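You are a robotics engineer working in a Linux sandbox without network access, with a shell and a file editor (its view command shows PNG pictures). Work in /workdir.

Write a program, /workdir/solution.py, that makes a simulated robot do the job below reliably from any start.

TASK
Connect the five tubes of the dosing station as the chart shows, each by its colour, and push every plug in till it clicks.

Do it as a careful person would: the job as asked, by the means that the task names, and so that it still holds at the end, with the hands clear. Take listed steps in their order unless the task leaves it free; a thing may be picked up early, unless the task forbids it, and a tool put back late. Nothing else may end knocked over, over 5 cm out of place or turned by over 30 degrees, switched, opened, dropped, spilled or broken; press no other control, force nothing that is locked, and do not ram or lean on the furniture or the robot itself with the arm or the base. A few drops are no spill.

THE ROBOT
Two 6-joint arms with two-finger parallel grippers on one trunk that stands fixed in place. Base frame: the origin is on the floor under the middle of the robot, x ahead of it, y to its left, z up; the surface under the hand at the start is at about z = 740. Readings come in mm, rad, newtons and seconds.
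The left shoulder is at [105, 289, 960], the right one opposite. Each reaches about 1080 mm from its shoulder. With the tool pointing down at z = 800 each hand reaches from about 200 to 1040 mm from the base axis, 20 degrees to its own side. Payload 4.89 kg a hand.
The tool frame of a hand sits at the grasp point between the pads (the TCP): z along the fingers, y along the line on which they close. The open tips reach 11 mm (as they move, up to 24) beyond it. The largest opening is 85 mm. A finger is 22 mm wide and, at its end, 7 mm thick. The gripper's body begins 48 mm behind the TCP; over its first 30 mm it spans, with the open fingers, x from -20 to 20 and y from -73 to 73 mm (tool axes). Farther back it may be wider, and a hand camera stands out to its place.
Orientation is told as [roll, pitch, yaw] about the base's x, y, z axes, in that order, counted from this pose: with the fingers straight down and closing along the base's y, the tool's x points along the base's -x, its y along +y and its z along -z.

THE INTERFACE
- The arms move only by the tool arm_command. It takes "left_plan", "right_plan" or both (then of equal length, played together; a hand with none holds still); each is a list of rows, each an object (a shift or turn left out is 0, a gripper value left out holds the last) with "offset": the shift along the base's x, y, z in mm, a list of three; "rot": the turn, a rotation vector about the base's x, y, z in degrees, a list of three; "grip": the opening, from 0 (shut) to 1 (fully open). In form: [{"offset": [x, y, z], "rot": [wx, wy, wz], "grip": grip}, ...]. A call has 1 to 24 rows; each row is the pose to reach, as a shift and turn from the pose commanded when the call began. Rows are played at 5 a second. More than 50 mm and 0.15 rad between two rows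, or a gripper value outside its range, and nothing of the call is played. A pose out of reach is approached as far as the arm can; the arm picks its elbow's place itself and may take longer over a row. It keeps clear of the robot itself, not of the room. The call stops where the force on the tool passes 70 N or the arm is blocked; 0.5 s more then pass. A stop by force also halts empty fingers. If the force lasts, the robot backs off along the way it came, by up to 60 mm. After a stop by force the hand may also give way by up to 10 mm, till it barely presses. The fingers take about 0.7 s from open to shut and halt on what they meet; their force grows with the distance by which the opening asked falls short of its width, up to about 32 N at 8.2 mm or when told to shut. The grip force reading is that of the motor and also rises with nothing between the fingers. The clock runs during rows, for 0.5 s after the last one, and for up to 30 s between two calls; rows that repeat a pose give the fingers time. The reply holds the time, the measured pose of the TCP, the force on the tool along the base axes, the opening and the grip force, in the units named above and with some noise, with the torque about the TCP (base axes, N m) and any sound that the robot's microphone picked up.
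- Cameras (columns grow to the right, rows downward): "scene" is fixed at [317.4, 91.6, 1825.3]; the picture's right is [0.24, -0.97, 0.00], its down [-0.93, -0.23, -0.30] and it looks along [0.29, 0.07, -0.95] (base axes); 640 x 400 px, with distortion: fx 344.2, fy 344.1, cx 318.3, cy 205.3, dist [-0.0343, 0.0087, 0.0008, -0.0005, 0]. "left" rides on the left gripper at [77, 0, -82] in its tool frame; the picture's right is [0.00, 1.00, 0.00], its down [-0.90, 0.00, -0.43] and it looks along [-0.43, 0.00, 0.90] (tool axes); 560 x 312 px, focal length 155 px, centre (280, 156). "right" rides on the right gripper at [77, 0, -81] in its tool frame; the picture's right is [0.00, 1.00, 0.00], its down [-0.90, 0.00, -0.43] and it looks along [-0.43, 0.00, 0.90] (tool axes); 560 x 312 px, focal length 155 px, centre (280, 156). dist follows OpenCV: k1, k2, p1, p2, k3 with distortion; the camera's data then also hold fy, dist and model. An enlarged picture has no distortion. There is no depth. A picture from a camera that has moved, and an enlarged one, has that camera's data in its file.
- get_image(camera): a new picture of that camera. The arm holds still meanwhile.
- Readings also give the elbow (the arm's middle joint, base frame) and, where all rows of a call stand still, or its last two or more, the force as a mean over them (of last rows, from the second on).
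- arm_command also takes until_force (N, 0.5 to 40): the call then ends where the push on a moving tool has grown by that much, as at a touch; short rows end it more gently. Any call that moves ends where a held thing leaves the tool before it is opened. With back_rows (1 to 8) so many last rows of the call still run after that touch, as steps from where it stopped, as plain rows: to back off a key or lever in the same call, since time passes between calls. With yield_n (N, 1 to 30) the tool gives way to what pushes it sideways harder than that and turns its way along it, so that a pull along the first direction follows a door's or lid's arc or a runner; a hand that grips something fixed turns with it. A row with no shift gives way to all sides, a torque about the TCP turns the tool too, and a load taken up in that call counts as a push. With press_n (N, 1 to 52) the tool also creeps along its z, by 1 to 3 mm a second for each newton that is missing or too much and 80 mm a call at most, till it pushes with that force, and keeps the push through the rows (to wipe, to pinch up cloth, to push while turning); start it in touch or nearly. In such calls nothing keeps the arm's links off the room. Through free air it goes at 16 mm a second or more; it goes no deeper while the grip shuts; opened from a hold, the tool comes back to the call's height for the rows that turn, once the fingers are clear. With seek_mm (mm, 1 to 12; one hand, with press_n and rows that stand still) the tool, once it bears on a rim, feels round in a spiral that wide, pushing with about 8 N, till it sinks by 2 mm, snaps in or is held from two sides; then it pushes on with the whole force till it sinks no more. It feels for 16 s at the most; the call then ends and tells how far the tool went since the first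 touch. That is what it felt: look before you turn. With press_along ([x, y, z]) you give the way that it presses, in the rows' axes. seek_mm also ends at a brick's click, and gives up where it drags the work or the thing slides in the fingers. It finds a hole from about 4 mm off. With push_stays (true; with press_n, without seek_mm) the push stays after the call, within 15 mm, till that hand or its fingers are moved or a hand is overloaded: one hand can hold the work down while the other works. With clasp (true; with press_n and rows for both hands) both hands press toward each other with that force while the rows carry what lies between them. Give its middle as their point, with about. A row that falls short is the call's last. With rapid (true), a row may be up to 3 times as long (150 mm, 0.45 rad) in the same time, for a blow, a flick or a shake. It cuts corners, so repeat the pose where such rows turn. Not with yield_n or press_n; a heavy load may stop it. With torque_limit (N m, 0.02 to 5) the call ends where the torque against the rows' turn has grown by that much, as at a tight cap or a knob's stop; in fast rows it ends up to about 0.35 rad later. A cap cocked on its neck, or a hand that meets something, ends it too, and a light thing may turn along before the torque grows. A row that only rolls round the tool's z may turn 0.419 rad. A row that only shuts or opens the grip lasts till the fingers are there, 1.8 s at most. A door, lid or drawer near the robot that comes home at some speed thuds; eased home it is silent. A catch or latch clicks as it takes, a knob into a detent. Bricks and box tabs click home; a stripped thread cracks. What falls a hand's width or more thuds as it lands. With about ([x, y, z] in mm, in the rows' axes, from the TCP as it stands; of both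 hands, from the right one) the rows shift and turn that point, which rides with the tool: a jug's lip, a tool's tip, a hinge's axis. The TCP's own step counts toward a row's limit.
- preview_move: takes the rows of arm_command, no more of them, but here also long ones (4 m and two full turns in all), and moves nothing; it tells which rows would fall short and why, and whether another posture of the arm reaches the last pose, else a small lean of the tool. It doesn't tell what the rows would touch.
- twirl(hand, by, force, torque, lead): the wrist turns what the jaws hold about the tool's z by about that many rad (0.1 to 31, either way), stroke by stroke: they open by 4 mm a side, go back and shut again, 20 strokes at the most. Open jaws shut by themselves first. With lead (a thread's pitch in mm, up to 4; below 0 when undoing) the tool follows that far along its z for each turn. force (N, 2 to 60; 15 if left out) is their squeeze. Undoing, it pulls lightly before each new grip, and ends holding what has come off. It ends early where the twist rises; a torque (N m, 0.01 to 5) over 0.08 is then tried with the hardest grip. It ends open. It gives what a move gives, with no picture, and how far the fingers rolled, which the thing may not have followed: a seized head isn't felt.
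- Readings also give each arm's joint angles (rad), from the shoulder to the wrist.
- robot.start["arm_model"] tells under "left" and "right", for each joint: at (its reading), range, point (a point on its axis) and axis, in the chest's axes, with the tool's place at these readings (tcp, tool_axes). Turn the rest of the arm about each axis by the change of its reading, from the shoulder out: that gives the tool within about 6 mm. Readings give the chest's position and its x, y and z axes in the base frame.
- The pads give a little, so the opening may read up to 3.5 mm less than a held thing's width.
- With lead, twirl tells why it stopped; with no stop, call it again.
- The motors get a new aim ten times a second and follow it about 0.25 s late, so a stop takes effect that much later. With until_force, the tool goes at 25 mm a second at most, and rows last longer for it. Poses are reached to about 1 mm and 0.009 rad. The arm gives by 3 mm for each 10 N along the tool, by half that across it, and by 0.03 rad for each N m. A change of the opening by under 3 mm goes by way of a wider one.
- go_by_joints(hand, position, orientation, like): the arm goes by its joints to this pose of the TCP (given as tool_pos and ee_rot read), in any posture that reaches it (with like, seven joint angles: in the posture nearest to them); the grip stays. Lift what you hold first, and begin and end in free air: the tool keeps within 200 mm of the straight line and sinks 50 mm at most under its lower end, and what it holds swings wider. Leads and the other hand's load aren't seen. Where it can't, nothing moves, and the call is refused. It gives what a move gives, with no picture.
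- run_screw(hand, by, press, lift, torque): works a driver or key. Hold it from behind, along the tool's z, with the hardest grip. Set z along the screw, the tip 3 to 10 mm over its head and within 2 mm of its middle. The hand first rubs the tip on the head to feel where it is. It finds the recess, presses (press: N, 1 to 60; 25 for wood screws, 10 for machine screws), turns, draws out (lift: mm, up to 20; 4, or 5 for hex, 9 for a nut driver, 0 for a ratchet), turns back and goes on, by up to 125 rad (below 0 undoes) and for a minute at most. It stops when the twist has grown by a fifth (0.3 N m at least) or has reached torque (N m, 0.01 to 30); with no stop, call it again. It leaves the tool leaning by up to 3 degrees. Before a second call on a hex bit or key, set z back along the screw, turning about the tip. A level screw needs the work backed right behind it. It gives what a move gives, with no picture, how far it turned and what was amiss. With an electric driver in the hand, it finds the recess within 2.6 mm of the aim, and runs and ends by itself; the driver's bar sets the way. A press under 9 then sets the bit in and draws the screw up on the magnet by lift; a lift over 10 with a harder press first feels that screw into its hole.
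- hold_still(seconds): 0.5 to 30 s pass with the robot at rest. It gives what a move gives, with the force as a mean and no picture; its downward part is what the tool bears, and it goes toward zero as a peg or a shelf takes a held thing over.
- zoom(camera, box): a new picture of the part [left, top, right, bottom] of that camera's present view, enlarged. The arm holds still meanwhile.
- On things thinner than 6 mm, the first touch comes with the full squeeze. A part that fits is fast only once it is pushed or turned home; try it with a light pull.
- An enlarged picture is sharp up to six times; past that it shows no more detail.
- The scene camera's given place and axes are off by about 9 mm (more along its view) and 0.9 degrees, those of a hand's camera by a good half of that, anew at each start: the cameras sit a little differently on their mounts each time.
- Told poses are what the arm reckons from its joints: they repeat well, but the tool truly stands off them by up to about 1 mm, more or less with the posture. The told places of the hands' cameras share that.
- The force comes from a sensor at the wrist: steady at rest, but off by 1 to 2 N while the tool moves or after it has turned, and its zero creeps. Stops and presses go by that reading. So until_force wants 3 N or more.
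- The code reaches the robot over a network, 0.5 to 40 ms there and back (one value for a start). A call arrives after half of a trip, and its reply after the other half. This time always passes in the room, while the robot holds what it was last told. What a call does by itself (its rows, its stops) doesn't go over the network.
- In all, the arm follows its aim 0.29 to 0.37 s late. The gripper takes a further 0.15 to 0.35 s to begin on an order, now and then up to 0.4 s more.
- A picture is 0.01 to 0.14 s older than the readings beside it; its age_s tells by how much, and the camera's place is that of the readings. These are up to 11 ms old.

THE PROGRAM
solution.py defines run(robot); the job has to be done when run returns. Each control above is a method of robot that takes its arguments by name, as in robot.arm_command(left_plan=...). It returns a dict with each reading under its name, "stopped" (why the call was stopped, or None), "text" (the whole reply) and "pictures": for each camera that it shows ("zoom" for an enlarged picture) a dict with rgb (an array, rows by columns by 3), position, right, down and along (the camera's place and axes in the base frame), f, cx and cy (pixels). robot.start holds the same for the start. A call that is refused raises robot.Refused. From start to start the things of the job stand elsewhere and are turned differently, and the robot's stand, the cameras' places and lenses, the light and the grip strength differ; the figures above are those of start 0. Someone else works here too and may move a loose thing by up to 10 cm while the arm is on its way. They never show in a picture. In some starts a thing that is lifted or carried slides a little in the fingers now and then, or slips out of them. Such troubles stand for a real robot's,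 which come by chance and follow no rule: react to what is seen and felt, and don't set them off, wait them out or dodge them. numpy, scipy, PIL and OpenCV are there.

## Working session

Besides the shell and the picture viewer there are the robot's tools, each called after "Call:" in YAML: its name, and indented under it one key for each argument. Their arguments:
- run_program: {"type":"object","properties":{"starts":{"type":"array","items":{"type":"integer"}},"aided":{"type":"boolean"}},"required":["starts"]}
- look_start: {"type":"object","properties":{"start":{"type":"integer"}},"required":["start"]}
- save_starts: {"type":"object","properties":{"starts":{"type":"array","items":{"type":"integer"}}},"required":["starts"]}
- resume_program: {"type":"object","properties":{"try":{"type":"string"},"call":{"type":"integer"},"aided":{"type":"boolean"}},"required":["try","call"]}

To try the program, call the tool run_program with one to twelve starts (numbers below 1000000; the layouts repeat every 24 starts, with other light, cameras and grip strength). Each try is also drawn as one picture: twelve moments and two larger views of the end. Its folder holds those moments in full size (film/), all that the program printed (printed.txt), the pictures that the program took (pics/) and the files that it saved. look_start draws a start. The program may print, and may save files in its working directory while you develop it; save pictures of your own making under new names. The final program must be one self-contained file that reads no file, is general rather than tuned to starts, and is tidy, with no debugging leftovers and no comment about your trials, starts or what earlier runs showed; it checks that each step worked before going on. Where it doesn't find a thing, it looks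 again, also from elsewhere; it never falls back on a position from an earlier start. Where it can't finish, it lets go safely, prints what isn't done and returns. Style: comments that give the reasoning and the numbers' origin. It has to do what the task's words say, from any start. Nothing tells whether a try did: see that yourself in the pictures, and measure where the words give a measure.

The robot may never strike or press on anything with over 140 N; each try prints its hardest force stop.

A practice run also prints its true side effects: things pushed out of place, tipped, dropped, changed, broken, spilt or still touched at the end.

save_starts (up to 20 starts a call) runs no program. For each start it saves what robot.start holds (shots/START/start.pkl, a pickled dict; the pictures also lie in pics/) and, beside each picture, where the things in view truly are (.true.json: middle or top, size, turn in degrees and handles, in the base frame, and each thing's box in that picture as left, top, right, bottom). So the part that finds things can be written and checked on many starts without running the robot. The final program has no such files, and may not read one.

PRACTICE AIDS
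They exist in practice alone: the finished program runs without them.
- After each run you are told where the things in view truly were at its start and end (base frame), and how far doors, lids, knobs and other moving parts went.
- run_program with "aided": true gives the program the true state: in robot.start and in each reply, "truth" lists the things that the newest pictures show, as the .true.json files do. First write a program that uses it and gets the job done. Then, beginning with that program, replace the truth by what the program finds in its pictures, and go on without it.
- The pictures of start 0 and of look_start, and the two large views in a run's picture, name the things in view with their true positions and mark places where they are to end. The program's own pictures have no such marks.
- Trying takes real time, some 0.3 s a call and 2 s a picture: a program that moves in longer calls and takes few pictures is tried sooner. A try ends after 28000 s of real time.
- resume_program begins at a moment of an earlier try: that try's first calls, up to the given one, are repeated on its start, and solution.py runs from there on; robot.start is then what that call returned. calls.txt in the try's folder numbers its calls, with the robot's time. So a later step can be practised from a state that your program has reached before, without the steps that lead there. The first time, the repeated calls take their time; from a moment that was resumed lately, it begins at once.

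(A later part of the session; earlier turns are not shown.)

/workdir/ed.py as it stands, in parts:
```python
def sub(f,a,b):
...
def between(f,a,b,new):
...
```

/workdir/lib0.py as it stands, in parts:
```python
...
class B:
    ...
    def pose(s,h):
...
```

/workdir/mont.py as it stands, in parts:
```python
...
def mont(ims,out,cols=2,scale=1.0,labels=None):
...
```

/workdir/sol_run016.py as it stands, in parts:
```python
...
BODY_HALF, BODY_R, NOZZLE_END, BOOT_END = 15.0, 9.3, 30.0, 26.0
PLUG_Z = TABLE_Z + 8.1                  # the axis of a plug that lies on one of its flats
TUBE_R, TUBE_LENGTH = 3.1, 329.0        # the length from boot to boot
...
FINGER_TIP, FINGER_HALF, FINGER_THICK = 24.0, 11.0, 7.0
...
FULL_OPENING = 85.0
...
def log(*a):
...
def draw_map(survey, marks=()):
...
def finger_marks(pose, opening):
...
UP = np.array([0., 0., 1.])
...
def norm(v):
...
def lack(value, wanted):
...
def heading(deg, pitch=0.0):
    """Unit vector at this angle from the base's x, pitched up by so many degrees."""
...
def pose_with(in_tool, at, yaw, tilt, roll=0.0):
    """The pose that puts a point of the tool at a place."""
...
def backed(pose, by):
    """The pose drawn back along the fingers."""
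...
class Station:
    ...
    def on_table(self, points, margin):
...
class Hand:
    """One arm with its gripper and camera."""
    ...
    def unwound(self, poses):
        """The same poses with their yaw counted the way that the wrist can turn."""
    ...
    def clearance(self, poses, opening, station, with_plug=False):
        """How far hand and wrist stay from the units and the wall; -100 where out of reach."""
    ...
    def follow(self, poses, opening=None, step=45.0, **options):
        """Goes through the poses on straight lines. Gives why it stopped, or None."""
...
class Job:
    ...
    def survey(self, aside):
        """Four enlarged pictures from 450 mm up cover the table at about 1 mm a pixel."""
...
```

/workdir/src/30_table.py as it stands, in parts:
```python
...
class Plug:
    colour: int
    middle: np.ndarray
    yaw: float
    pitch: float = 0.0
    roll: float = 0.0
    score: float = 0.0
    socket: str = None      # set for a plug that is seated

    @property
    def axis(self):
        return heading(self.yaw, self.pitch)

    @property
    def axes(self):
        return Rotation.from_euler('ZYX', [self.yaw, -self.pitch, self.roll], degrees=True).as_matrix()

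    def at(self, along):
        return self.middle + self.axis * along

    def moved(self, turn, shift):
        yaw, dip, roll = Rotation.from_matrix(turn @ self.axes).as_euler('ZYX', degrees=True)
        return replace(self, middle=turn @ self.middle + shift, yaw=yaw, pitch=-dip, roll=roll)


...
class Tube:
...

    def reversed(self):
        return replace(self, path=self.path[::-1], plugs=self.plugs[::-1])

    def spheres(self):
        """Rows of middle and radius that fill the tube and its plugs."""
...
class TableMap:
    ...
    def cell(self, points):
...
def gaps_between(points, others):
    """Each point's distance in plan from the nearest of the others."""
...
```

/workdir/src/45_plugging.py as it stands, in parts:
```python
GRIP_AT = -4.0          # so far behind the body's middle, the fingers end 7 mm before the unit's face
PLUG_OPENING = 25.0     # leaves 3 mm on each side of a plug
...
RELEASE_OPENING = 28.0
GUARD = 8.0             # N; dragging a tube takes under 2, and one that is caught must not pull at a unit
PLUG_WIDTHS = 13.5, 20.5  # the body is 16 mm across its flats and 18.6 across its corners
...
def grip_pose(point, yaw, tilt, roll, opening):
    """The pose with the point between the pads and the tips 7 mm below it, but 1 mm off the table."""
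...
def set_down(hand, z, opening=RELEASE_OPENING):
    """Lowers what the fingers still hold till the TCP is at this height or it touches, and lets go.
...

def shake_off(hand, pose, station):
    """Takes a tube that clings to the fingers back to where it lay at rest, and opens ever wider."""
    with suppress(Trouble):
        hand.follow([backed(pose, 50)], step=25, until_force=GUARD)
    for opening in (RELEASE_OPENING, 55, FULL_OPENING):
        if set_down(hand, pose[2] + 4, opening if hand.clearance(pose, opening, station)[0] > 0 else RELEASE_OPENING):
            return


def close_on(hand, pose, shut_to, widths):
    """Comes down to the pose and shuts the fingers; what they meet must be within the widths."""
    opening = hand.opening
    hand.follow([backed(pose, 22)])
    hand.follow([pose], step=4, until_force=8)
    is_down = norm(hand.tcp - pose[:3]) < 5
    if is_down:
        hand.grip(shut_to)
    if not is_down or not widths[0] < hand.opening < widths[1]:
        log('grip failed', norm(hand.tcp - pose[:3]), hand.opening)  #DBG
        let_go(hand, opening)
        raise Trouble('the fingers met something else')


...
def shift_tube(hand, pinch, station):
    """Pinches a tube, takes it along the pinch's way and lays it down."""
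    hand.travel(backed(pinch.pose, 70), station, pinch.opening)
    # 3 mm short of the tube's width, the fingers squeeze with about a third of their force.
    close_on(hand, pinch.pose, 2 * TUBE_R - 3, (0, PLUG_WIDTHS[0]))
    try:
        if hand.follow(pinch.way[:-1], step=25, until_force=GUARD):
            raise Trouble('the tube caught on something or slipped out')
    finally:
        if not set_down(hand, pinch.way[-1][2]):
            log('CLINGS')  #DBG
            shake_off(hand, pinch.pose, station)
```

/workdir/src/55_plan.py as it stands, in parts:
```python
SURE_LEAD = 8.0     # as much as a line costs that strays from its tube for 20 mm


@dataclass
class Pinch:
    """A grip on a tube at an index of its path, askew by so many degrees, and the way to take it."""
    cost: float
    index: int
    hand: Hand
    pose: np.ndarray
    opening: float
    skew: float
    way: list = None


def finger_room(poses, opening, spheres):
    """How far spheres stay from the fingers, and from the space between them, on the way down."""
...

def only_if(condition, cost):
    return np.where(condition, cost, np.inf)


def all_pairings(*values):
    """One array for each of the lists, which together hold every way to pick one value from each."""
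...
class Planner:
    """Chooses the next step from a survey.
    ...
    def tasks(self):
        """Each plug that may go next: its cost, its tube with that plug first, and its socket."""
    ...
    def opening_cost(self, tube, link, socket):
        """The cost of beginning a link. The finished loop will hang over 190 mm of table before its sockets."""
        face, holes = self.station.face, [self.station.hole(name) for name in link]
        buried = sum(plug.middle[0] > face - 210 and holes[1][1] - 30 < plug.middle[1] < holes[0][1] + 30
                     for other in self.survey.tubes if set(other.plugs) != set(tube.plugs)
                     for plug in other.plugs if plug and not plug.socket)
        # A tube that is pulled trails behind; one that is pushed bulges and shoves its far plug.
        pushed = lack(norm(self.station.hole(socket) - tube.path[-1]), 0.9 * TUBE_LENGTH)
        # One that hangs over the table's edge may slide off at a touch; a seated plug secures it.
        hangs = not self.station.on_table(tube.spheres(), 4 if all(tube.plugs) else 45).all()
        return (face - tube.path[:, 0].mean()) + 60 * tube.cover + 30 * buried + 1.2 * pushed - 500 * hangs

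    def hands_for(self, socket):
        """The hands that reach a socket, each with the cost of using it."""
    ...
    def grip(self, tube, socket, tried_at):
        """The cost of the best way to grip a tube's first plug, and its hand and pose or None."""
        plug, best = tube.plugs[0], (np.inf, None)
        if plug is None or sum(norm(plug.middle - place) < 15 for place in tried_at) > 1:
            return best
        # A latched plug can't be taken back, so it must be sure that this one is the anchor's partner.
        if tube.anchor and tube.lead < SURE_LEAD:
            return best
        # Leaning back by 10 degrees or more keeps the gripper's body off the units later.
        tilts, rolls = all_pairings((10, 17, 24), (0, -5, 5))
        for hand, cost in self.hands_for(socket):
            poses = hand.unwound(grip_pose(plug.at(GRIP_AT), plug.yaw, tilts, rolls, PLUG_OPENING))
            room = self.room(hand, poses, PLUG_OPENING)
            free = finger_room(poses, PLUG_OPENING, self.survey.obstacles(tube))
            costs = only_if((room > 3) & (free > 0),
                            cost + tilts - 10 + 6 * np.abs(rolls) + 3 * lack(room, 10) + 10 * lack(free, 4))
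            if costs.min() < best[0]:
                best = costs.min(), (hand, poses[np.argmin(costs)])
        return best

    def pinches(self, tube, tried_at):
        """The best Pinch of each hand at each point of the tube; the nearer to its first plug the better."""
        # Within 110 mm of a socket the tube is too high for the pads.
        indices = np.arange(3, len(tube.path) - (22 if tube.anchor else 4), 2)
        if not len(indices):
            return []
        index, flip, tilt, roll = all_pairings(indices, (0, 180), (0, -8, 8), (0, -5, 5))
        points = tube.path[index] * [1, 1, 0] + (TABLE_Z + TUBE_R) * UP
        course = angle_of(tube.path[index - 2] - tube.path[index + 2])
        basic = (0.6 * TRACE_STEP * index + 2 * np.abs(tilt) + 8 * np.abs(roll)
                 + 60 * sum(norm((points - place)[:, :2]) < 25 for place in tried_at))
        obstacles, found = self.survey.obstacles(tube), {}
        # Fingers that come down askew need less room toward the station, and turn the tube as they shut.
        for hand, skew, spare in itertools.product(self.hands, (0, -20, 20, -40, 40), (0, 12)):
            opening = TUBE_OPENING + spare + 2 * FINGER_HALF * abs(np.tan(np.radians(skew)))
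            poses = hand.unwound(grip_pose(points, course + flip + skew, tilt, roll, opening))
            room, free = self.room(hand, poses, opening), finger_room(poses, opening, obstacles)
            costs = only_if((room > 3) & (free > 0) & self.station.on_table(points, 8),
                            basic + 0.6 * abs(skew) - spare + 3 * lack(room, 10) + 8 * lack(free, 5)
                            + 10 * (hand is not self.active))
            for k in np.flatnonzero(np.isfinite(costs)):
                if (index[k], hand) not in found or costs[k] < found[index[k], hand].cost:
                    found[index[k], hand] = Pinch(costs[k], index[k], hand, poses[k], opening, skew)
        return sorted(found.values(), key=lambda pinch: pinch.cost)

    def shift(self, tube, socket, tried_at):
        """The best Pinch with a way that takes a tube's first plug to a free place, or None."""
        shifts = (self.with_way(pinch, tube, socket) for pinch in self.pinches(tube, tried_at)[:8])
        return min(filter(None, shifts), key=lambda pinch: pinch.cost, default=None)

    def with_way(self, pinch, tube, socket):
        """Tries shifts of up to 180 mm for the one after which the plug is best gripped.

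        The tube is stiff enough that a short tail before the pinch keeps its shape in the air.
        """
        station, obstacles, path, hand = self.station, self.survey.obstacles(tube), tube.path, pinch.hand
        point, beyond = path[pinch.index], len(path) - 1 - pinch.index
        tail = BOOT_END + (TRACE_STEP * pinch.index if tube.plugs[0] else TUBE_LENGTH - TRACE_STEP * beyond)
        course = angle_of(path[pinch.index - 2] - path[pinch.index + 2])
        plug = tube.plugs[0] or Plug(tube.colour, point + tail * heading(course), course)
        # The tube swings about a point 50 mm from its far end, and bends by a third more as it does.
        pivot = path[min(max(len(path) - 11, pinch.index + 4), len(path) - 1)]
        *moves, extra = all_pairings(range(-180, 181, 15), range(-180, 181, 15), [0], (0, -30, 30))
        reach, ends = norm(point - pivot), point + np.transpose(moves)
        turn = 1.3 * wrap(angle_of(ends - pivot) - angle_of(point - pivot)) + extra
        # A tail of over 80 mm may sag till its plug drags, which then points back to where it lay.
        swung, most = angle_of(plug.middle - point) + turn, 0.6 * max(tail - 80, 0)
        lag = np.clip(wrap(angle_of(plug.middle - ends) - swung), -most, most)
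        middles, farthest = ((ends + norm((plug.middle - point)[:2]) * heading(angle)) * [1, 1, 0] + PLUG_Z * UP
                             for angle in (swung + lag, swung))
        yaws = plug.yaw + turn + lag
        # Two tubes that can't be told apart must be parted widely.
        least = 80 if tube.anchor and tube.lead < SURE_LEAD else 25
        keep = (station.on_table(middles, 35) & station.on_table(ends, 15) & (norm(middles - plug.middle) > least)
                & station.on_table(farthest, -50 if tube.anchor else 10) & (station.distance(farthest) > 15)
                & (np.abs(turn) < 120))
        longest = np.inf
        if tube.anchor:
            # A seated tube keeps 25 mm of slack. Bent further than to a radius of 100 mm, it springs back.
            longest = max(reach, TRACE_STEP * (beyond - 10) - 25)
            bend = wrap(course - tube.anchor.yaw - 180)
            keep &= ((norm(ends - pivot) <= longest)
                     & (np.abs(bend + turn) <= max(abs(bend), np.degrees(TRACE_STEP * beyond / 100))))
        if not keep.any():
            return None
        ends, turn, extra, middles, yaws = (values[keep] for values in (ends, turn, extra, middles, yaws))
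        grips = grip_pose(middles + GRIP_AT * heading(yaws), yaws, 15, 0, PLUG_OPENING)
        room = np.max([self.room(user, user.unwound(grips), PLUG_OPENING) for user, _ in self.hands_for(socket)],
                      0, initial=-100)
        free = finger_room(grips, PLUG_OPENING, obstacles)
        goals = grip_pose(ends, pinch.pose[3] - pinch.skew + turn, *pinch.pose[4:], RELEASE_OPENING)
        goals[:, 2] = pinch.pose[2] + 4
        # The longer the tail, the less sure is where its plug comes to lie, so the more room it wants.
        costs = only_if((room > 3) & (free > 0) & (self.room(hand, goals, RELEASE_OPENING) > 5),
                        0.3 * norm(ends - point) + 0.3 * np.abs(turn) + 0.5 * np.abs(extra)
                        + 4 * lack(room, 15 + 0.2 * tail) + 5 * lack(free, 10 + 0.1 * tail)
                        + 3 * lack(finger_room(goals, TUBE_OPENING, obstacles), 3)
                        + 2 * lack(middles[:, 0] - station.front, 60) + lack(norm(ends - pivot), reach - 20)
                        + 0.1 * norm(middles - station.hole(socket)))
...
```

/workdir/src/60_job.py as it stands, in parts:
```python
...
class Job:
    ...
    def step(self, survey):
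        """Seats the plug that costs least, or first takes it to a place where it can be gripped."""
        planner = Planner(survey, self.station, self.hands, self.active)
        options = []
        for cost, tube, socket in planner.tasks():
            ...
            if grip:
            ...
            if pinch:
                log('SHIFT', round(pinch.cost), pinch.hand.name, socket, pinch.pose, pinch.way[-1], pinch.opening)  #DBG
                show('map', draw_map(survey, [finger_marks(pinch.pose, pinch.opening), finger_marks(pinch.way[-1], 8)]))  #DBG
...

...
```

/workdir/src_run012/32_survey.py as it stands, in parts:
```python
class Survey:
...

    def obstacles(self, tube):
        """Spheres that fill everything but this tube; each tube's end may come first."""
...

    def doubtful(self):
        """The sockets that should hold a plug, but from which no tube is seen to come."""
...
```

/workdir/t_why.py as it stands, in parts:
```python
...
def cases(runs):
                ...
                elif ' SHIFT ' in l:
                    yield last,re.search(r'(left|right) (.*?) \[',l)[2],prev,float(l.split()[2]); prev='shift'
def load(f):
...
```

View /workdir/v/a.png

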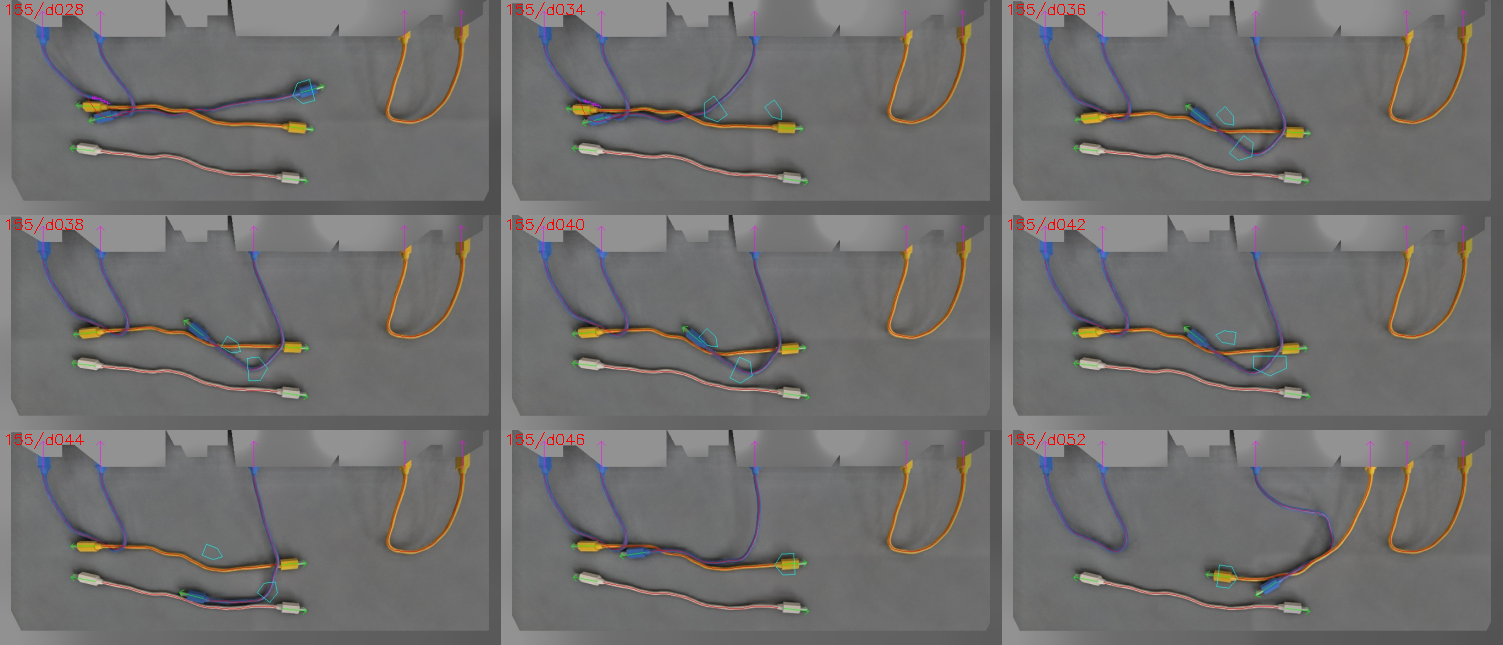

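```bash
cd /workdir && cp -r src src_run016 && cat ed.py && python - <<'EOF'
from ed import *
f='55_plan.py'
sub(f,'''SURE_LEAD = 8.0     # as much as a line costs that strays from its tube for 20 mm
''','''SURE_LEAD = 8.0     # as much as a line costs that strays from its tube for 20 mm
NUDGE_Z = PLUG_Z    # finger tips at this height pass 2 mm over a lying tube, but meet a plug where it is widest
''')
sub(f,'''    """A grip on a tube at an index of its path, askew by so many degrees, and the way to take it."""
    cost: float
    index: int
    hand: Hand
    pose: np.ndarray
    opening: float
    skew: float
    way: list = None
''','''    """A light hold on a tube or its plug, and the way to take it."""
    cost: float
    hand: Hand
    pose: np.ndarray
    opening: float
    shut_to: float
    index: int = 0          # where on the tube's path it is
    skew: float = 0.0       # how far the fingers are turned against the tube
    way: list = None
''')
sub(f,'''                    found[index[k], hand] = Pinch(costs[k], index[k], hand, poses[k], opening, skew)
''','''                    # 3 mm short of the tube's width, the fingers squeeze with about a third of their force.
                    found[index[k], hand] = Pinch(costs[k], hand, poses[k], opening, 2 * TUBE_R - 3, index[k], skew)
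''')
between(f,'''    def shift(self, tube, socket, tried_at):''','''    def with_way(''','''    def shift(self, tube, socket, tried_at):
        """The best Pinch with a way that takes a tube's first plug to a free place, or None."""
        shifts = [self.with_way(pinch, tube, socket) for pinch in self.pinches(tube, tried_at)[:8]]
        if tube.plugs[0] and tube.is_sure:
            shifts += [self.nudge(hand, tube, socket, tried_at) for hand in self.hands]
        return min(filter(None, shifts), key=lambda pinch: pinch.cost, default=None)

    def prospects(self, tube, socket, middles, yaws):
        """How much room from the station and from other tubes there would be to grip the plug at these places."""
        grips = grip_pose(middles + GRIP_AT * heading(yaws), yaws, 15, 0, PLUG_OPENING)
        rooms = [self.room(hand, hand.unwound(grips), PLUG_OPENING) for hand, _ in self.hands_for(socket)]
        return np.max(rooms, 0, initial=-100), finger_room(grips, PLUG_OPENING, self.survey.obstacles(tube))

    def nudge(self, hand, tube, socket, tried_at):
        """The best Pinch that slides a plug sideways, away from a tube that lies beside or beneath it."""
        plug, obstacles = tube.plugs[0], self.survey.obstacles(tube)
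        # Up to 32 mm aside, a free place to grip it also means a free way there.
        along, aside, flip = all_pairings(range(-16, 17, 4), (-32, -24, -16, 16, 24, 32), (0, 180))
        points, moves = plug.middle + np.outer(along, plug.axis), np.outer(aside, heading(plug.yaw + 90))
        # The tube bends over its last 100 mm or so.
        turn = np.degrees(aside / 100)
        poses, goals = (hand.unwound(pose_with([0, 0, FINGER_TIP], at * [1, 1, 0] + NUDGE_Z * UP, plug.yaw + yaw, 0))
                        for at, yaw in ((points, flip), (points + moves, flip + turn)))
        high = obstacles[obstacles[:, 2] + obstacles[:, 3] > NUDGE_Z]
        over = np.minimum(finger_room(poses, PLUG_OPENING, high), finger_room(goals, PLUG_OPENING, high))
        room, free = self.prospects(tube, socket, plug.middle + moves, plug.yaw + turn)
        room = np.min([room, self.room(hand, poses, PLUG_OPENING), self.room(hand, goals, RELEASE_OPENING)], 0)
        costs = only_if((room > 3) & (free > 0) & (over > 0) & (np.abs(goals - poses)[:, 3] < 90)
                        & self.station.on_table(plug.middle + moves, 20),
                        0.3 * np.abs(aside) + 2 * np.abs(along) + 4 * lack(room, 15) + 5 * lack(free, 10)
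                        + 8 * lack(over, 4) + 10 * (hand is not self.active)
                        + 60 * sum(norm((points - place)[:, :2]) < 25 for place in tried_at))
        k = np.argmin(costs)
        pinch = Pinch(costs[k], hand, poses[k], PLUG_OPENING, 2 * BODY_R + 1, way=[goals[k], goals[k]])
        return pinch if pinch.cost < np.inf else None

''')
sub(f,'''        if tube.anchor and tube.lead < SURE_LEAD:
            return best
''','''        if not tube.is_sure:
            return best
''')
sub(f,'''least = 80 if tube.anchor and tube.lead < SURE_LEAD else 25''','''least = 25 if tube.is_sure else 80''')
sub(f,'''        if not keep.any():
            return None
''','''        # Carried across a tube that hangs from a socket, this one would be hooked round it.
        hanging = self.survey.hanging(tube)
        keep[keep] = gaps_from_lines(point, ends[keep], hanging) > 2 * TUBE_R
        if not keep.any():
            return None
''')
sub(f,'''        grips = grip_pose(middles + GRIP_AT * heading(yaws), yaws, 15, 0, PLUG_OPENING)
        room = np.max([self.room(user, user.unwound(grips), PLUG_OPENING) for user, _ in self.hands_for(socket)],
                      0, initial=-100)
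        free = finger_room(grips, PLUG_OPENING, obstacles)
''','''        room, free = self.prospects(tube, socket, middles, yaws)
''')
sub(f,'''def only_if(condition, cost):''','''def gaps_from_lines(start, ends, points):
    """How near in plan any of the points comes to each straight line from the start to an end."""
    ways, points = (ends - start)[:, None, :2], (points - start)[None, :, :2]
    shares = np.clip(np.sum(ways * points, 2) / (norm(ways) ** 2 + 1e-9), 0, 1)
    return np.min(norm(points - shares[..., None] * ways), 1, initial=np.inf)


def only_if(condition, cost):''')
sub(f,'''SURE_LEAD = 8.0     # as much as a line costs that strays from its tube for 20 mm
''','')
sub(f,'''        return (face - tube.path[:, 0].mean()) + 60 * tube.cover + 30 * buried + 1.2 * pushed - 500 * hangs
''','''        # Where a half-done tube has to wait, the one that lies against its plug is in its way.
        blocks = any(gaps_between(tube.path, other.path[-3:]).min() < 25 for other in self.survey.tubes
                     if other.plugs[0].socket)
        return ((face - tube.path[:, 0].mean()) + 60 * tube.cover + 30 * buried + 1.2 * pushed
                - 500 * hangs - 200 * blocks)
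''')
f='30_table.py'
sub(f,'''    def reversed(self):''','''    @property
    def is_sure(self):
        """Whether a seated plug's partner is beyond doubt: straying from a tube for 20 mm costs a line 8."""
        return not self.anchor or self.lead >= 8

    def reversed(self):''')
f='32_survey.py'
between(f,'''    def obstacles(self, tube):''','''    def doubtful(''','''    def others(self, tube):
        """All tubes but this one, whichever of its ends comes first."""
        return [other for other in self.tubes + self.loops if set(other.plugs) != set(tube.plugs)]

    def obstacles(self, tube):
        """Spheres that fill everything but this tube."""
        return np.vstack([self.clutter] + [other.spheres() for other in self.others(tube)])

    def hanging(self, tube):
        """Points on the other tubes that come from a socket."""
        return np.vstack([np.empty((0, 3))] + [other.path for other in self.others(tube) if other.plugs[0].socket])

''')
f='45_plugging.py'
between(f,'''def shake_off(''','''def close_on(''','''def shake_off(hand, pose, station):
    """Takes a tube that clings to the fingers back toward the pose where it lay at rest, and opens wider."""
    for share, opening in ((0.4, 45), (1, RELEASE_OPENING), (1, 55), (1, FULL_OPENING)):
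        place = hand.pose + share * (pose - hand.pose)
        place[2] = pose[2]
        with suppress(Trouble):
            hand.follow([backed(place, 50)], step=25, until_force=GUARD)
        if set_down(hand, pose[2] + 4, opening if hand.clearance(place, opening, station)[0] > 0 else RELEASE_OPENING):
            return


''')
sub(f,'''    # 3 mm short of the tube's width, the fingers squeeze with about a third of their force.
    close_on(hand, pinch.pose, 2 * TUBE_R - 3, (0, PLUG_WIDTHS[0]))
''','''    close_on(hand, pinch.pose, pinch.shut_to, (0, pinch.shut_to + 10))
''')
sub(f,'''    """Pinches a tube, takes it along the pinch's way and lays it down."""''','''    """Takes a light hold of a tube or its plug, moves it along the pinch's way and lays it down."""''')
EOF
cat > t_why2.py <<'EOF'
from t_why import *
ims=[];names=[];n=-1
for f,sock,prev,cost in cases(sys.argv[1:]):
    if prev=='shift': continue
    st,S=load(f); H=Hand(R,'left'),Hand(R,'right'); P=Planner(S,st,H,H[0])
    for c,tube,s in P.tasks():
        if s!=sock: continue
        n+=1
        p=P.shift(tube,s,[])
        print(n,f[5:-11],sock,cost,'->',None if p is None else (round(p.cost),'NUDGE' if p.shut_to>10 else ''))
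        if p is None or p.shut_to>10 or p.cost>140:
            im=draw_map(S,[finger_marks(p.pose,p.opening),finger_marks(p.way[-1],p.opening)] if p else []); q=np.round(S.table.cell(tube.path[0])).astype(int); r,c=im.shape[0]-q[0],im.shape[1]-q[1]
            im=np.pad(im,((150,150),(150,150),(0,0)))[r+30:r+270,c:c+300]; names.append('%d %s'%(n,p and round(p.cost))); ims.append(im)
mont(ims,'v/a.png',5,1.0,names)
EOF
timeout 570 python t_why2.py 013 016
```

```text
def sub(f,a,b):
    f='/workdir/src/'+f; s=open(f).read(); assert s.count(a)==1,(f,a,s.count(a)); open(f,'w').write(s.replace(a,b))
def between(f,a,b,new):
    f='/workdir/src/'+f; s=open(f).read(); i=s.index(a); j=s.index(b,i) if b else len(s); open(f,'w').write(s[:i]+new+s[j:])
0 013_start124/d025 FEED DEV 84.0 -> (84, '')
1 013_start124/d045 DEV pump IN 92.0 -> (100, '')
2 013_start124/d059 FEED RINSE 112.0 -> (18, 'NUDGE')
3 013_start128/d007 GUM pump IN 213.0 -> (7, 'NUDGE')
4 013_start128/d045 WATER can OUT 110.0 -> (110, '')
5 013_start131/d007 DEV pump IN 102.0 -> (97, '')
6 013_start131/d021 GUM pump IN 110.0 -> (17, 'NUDGE')
7 013_start131/d035 DEV pump OUT 343.0 -> (286, '')
8 013_start131/d053 FEED GUM 83.0 -> (83, '')
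9 013_start131/d067 FEED RINSE 49.0 -> (49, '')
10 013_start134/d055 WATER can OUT 49.0 -> (49, '')
11 013_start135/d025 GUM pump OUT 56.0 -> (53, '')
12 013_start135/d033 FEED GUM 81.0 -> (78, '')
13 013_start136/d001 DEV can OUT 119.0 -> (119, '')
14 013_start136/d023 FEED DEV 133.0 -> (5, 'NUDGE')
15 013_start136/d037 DEV pump IN 159.0 -> (216, '')
16 013_start136/d051 FEED RINSE 136.0 -> (82, 'NUDGE')
17 013_start140/d019 DEV pump IN 209.0 -> (5, 'NUDGE')
18 013_start140/d037 FEED DEV 38.0 -> (38, '')
19 013_start140/d064 DEV pump IN 133.0 -> (5, 'NUDGE')
20 013_start140/d090 DEV pump IN 111.0 -> (102, '')
21 013_start140/d100 DEV pump IN 46.0 -> (5, 'NUDGE')
22 013_start141/d007 FEED GUM 60.0 -> (16, 'NUDGE')
23 013_start141/d027 DEV pump OUT 91.0 -> (92, '')
24 013_start141/d035 FEED DEV 26.0 -> (26, '')
25 013_start141/d057 GUM pump IN 39.0 -> (5, 'NUDGE')
26 013_start142/d007 GUM pump IN 232.0 -> (222, '')
27 013_start142/d035 DEV pump IN 186.0 -> (175, '')
28 013_start143/d007 DEV pump IN 36.0 -> (36, '')
29 013_start143/d021 GUM pump IN 308.0 -> (10, 'NUDGE')
30 016_start147/d007 GUM pump IN 146.0 -> (146, '')
31 016_start147/d015 DEV can OUT 77.0 -> (67, '')
32 016_start147/d023 DEV pump IN 35.0 -> (35, '')
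33 016_start151/d007 GUM pump IN 115.0 -> (115, '')
34 016_start151/d057 GUM pump OUT 46.0 -> (46, '')
35 016_start151/d065 FEED GUM 125.0 -> (124, '')
36 016_start152/d007 GUM pump IN 327.0 -> (7, 'NUDGE')
37 016_start153/d019 DEV pump IN 102.0 -> (102, '')
38 016_start153/d033 DEV pump OUT 98.0 -> (98, '')
39 016_start155/d007 DEV pump IN 85.0 -> (85, '')
40 016_start155/d033 DEV pump OUT 291.0 -> (288, '')
41 016_start160/d001 DEV can OUT 119.0 -> (119, '')
42 016_start160/d035 FEED GUM 214.0 -> (206, '')
43 016_start160/d063 DEV pump IN 107.0 -> (157, '')
44 016_start161/d019 FEED GUM 99.0 -> (99, '')
45 016_start161/d051 DEV pump OUT 96.0 -> (87, '')
46 016_start161/d059 FEED DEV 122.0 -> (144, '')
47 016_start162/d043 FEED DEV 61.0 -> (10, 'NUDGE')
48 016_start162/d051 WATER can OUT 175.0 -> (7, 'NUDGE')
49 016_start164/d019 DEV pump IN 301.0 -> (5, 'NUDGE')
50 016_start164/d045 DEV pump OUT 297.0 -> (591, '')
51 016_start164/d053 FEED DEV 45.0 -> (53, '')
52 016_start164/d061 DEV pump OUT 97.0 -> (46, 'NUDGE')
53 016_start165/d025 DEV pump OUT 98.0 -> (96, '')
54 016_start166/d007 GUM pump IN 236.0 -> (226, '')
55 016_start166/d035 DEV pump IN 137.0 -> (146, '')
56 016_start166/d057 WATER can OUT 70.0 -> (75, '')
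57 016_start166/d065 FEED RINSE 70.0 -> (51, 'NUDGE')
58 016_start167/d007 DEV pump IN 36.0 -> (36, '')
59 016_start167/d045 GUM pump OUT 175.0 -> None
60 016_start167/d065 GUM pump OUT 200.0 -> (212, '')
```

View /workdir/v/a.png

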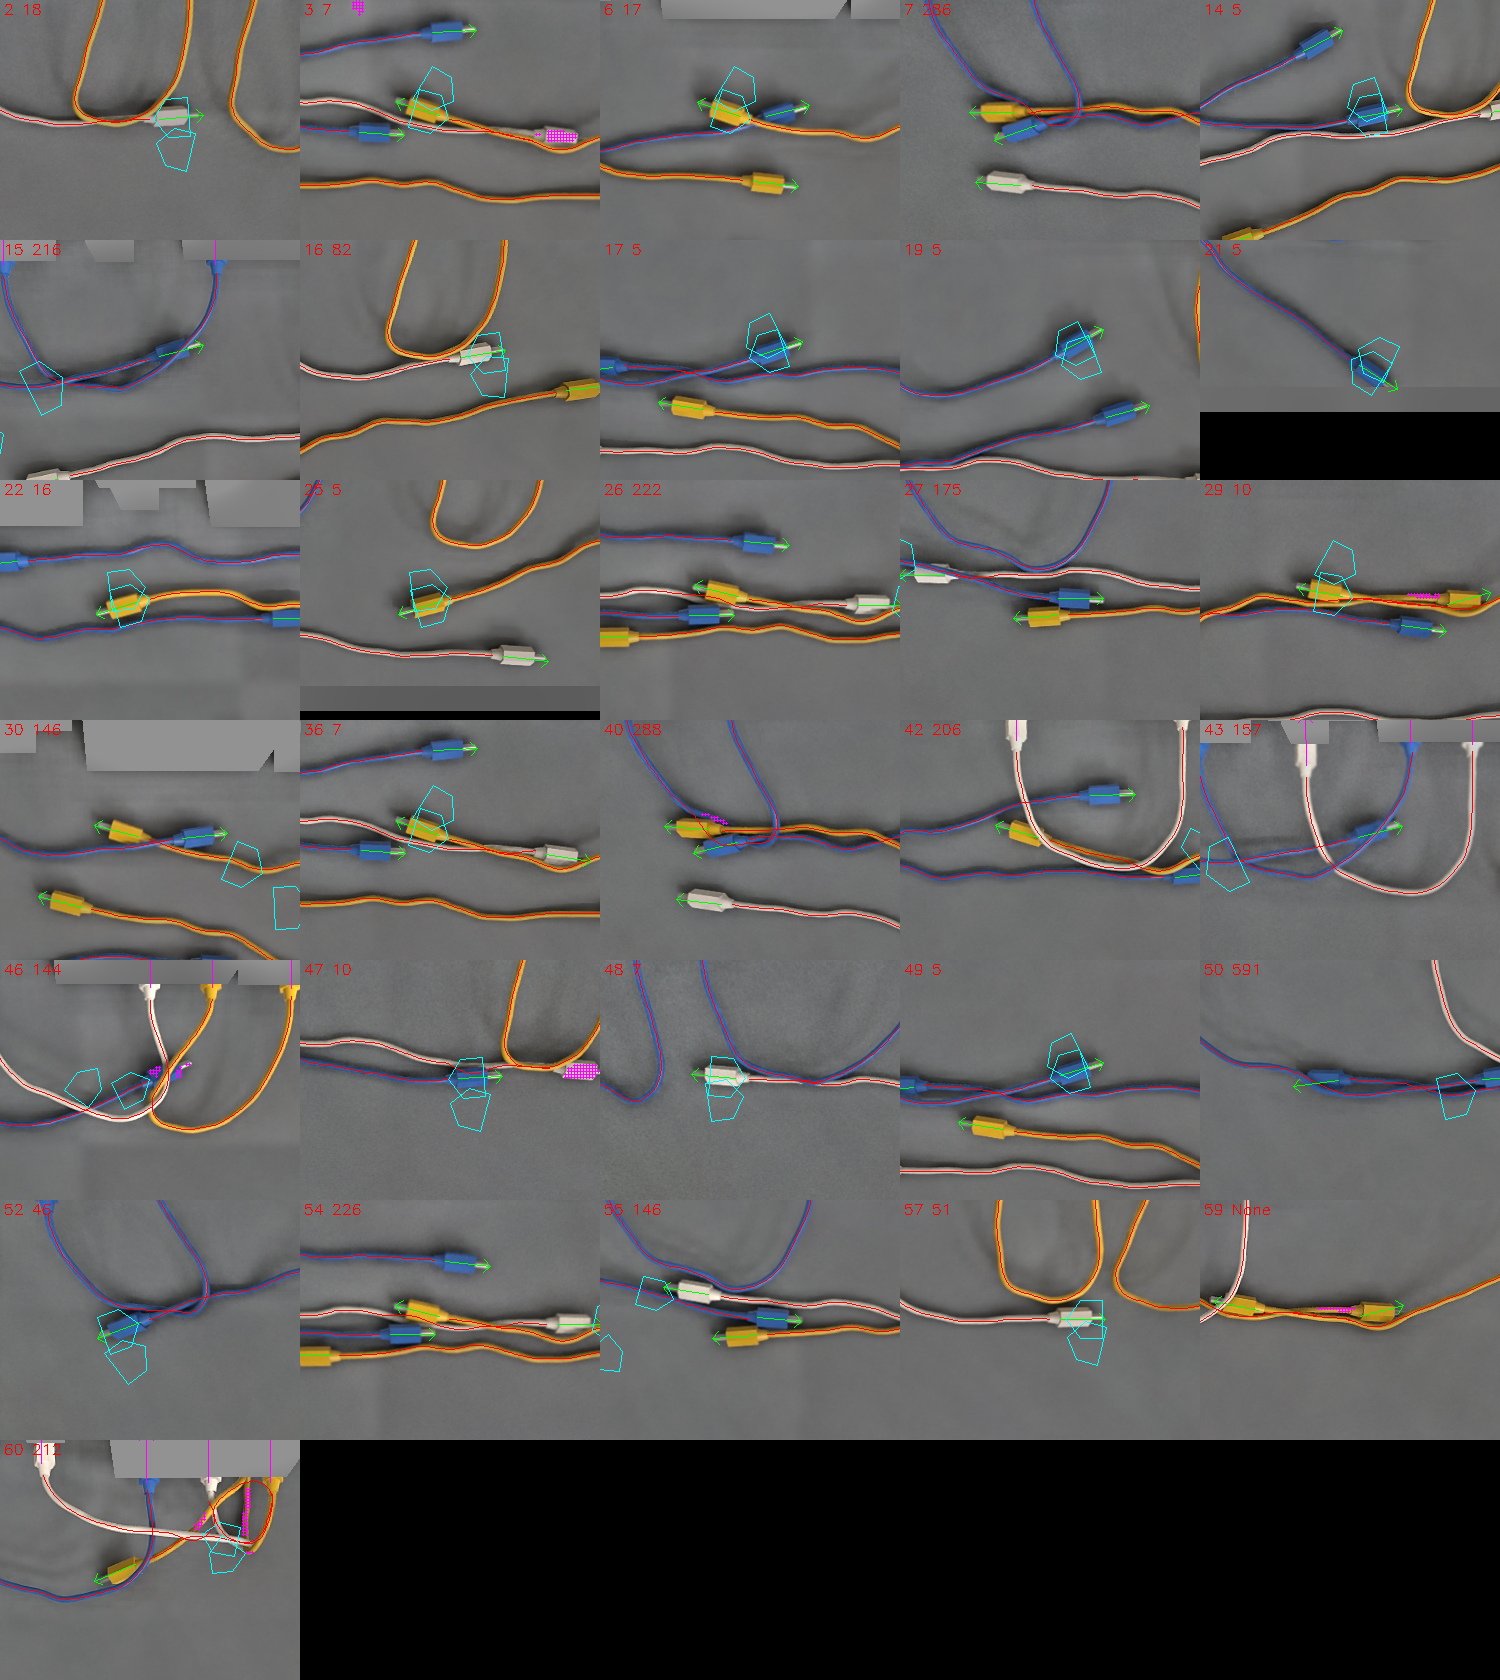

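```bash
cd /workdir && python - <<'EOF'
from ed import *
f='55_plan.py'
sub(f,'''all_pairings(range(-16, 17, 4), (-32''','''all_pairings(range(-28, 29, 4), (-32''')
sub(f,'''        high = obstacles[obstacles[:, 2] + obstacles[:, 3] > NUDGE_Z]
        over = np.minimum(finger_room(poses, PLUG_OPENING, high), finger_room(goals, PLUG_OPENING, high))
''','''        # Clear of the body, the fingers take the boot or the nozzle, which are 7 mm thinner or more.
        openings = PLUG_OPENING - 7 * (np.abs(along) > BODY_HALF + FINGER_HALF)
        high = obstacles[obstacles[:, 2] + obstacles[:, 3] > NUDGE_Z]
        over = np.minimum(finger_room(poses, openings[:, None], high), finger_room(goals, openings[:, None], high))
''')
sub(f,'''        pinch = Pinch(costs[k], hand, poses[k], PLUG_OPENING, 2 * BODY_R + 1, way=[goals[k], goals[k]])
''','''        # The fingers leave it 1 mm of play, so it stays on the table.
        pinch = Pinch(costs[k], hand, poses[k], openings[k], openings[k] - 5.5, way=[goals[k], goals[k]])
''')
f='60_job.py'
sub(f,'''log('SHIFT', round(pinch.cost),''','''log('SHIFT', '%d%s' % (pinch.cost, 'n' * int(pinch.shut_to > 5)),''')
EOF
sed -i 's/float(l.split()\[2\]); prev/l.split()[2]; prev/' t_why.py
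timeout 500 python t_why2.py 013 016 | awk '$1==7||$1==26||$1==27||$1==30||$1==40||$1==42||$1==50||$1==54||$1==55||$1==59||$1==28'; python build.py
```

```text
7 013_start131/d035 DEV pump OUT 343 -> (286, '')
26 013_start142/d007 GUM pump IN 232 -> (108, 'NUDGE')
27 013_start142/d035 DEV pump IN 186 -> (175, '')
28 013_start143/d007 DEV pump IN 36 -> (36, '')
30 016_start147/d007 GUM pump IN 146 -> (146, '')
40 016_start155/d033 DEV pump OUT 291 -> (288, '')
42 016_start160/d035 FEED GUM 214 -> (206, '')
50 016_start164/d045 DEV pump OUT 297 -> (591, '')
54 016_start166/d007 GUM pump IN 236 -> (114, 'NUDGE')
55 016_start166/d035 DEV pump IN 137 -> (146, '')
59 016_start167/d045 GUM pump OUT 175 -> None
1737 lines
```

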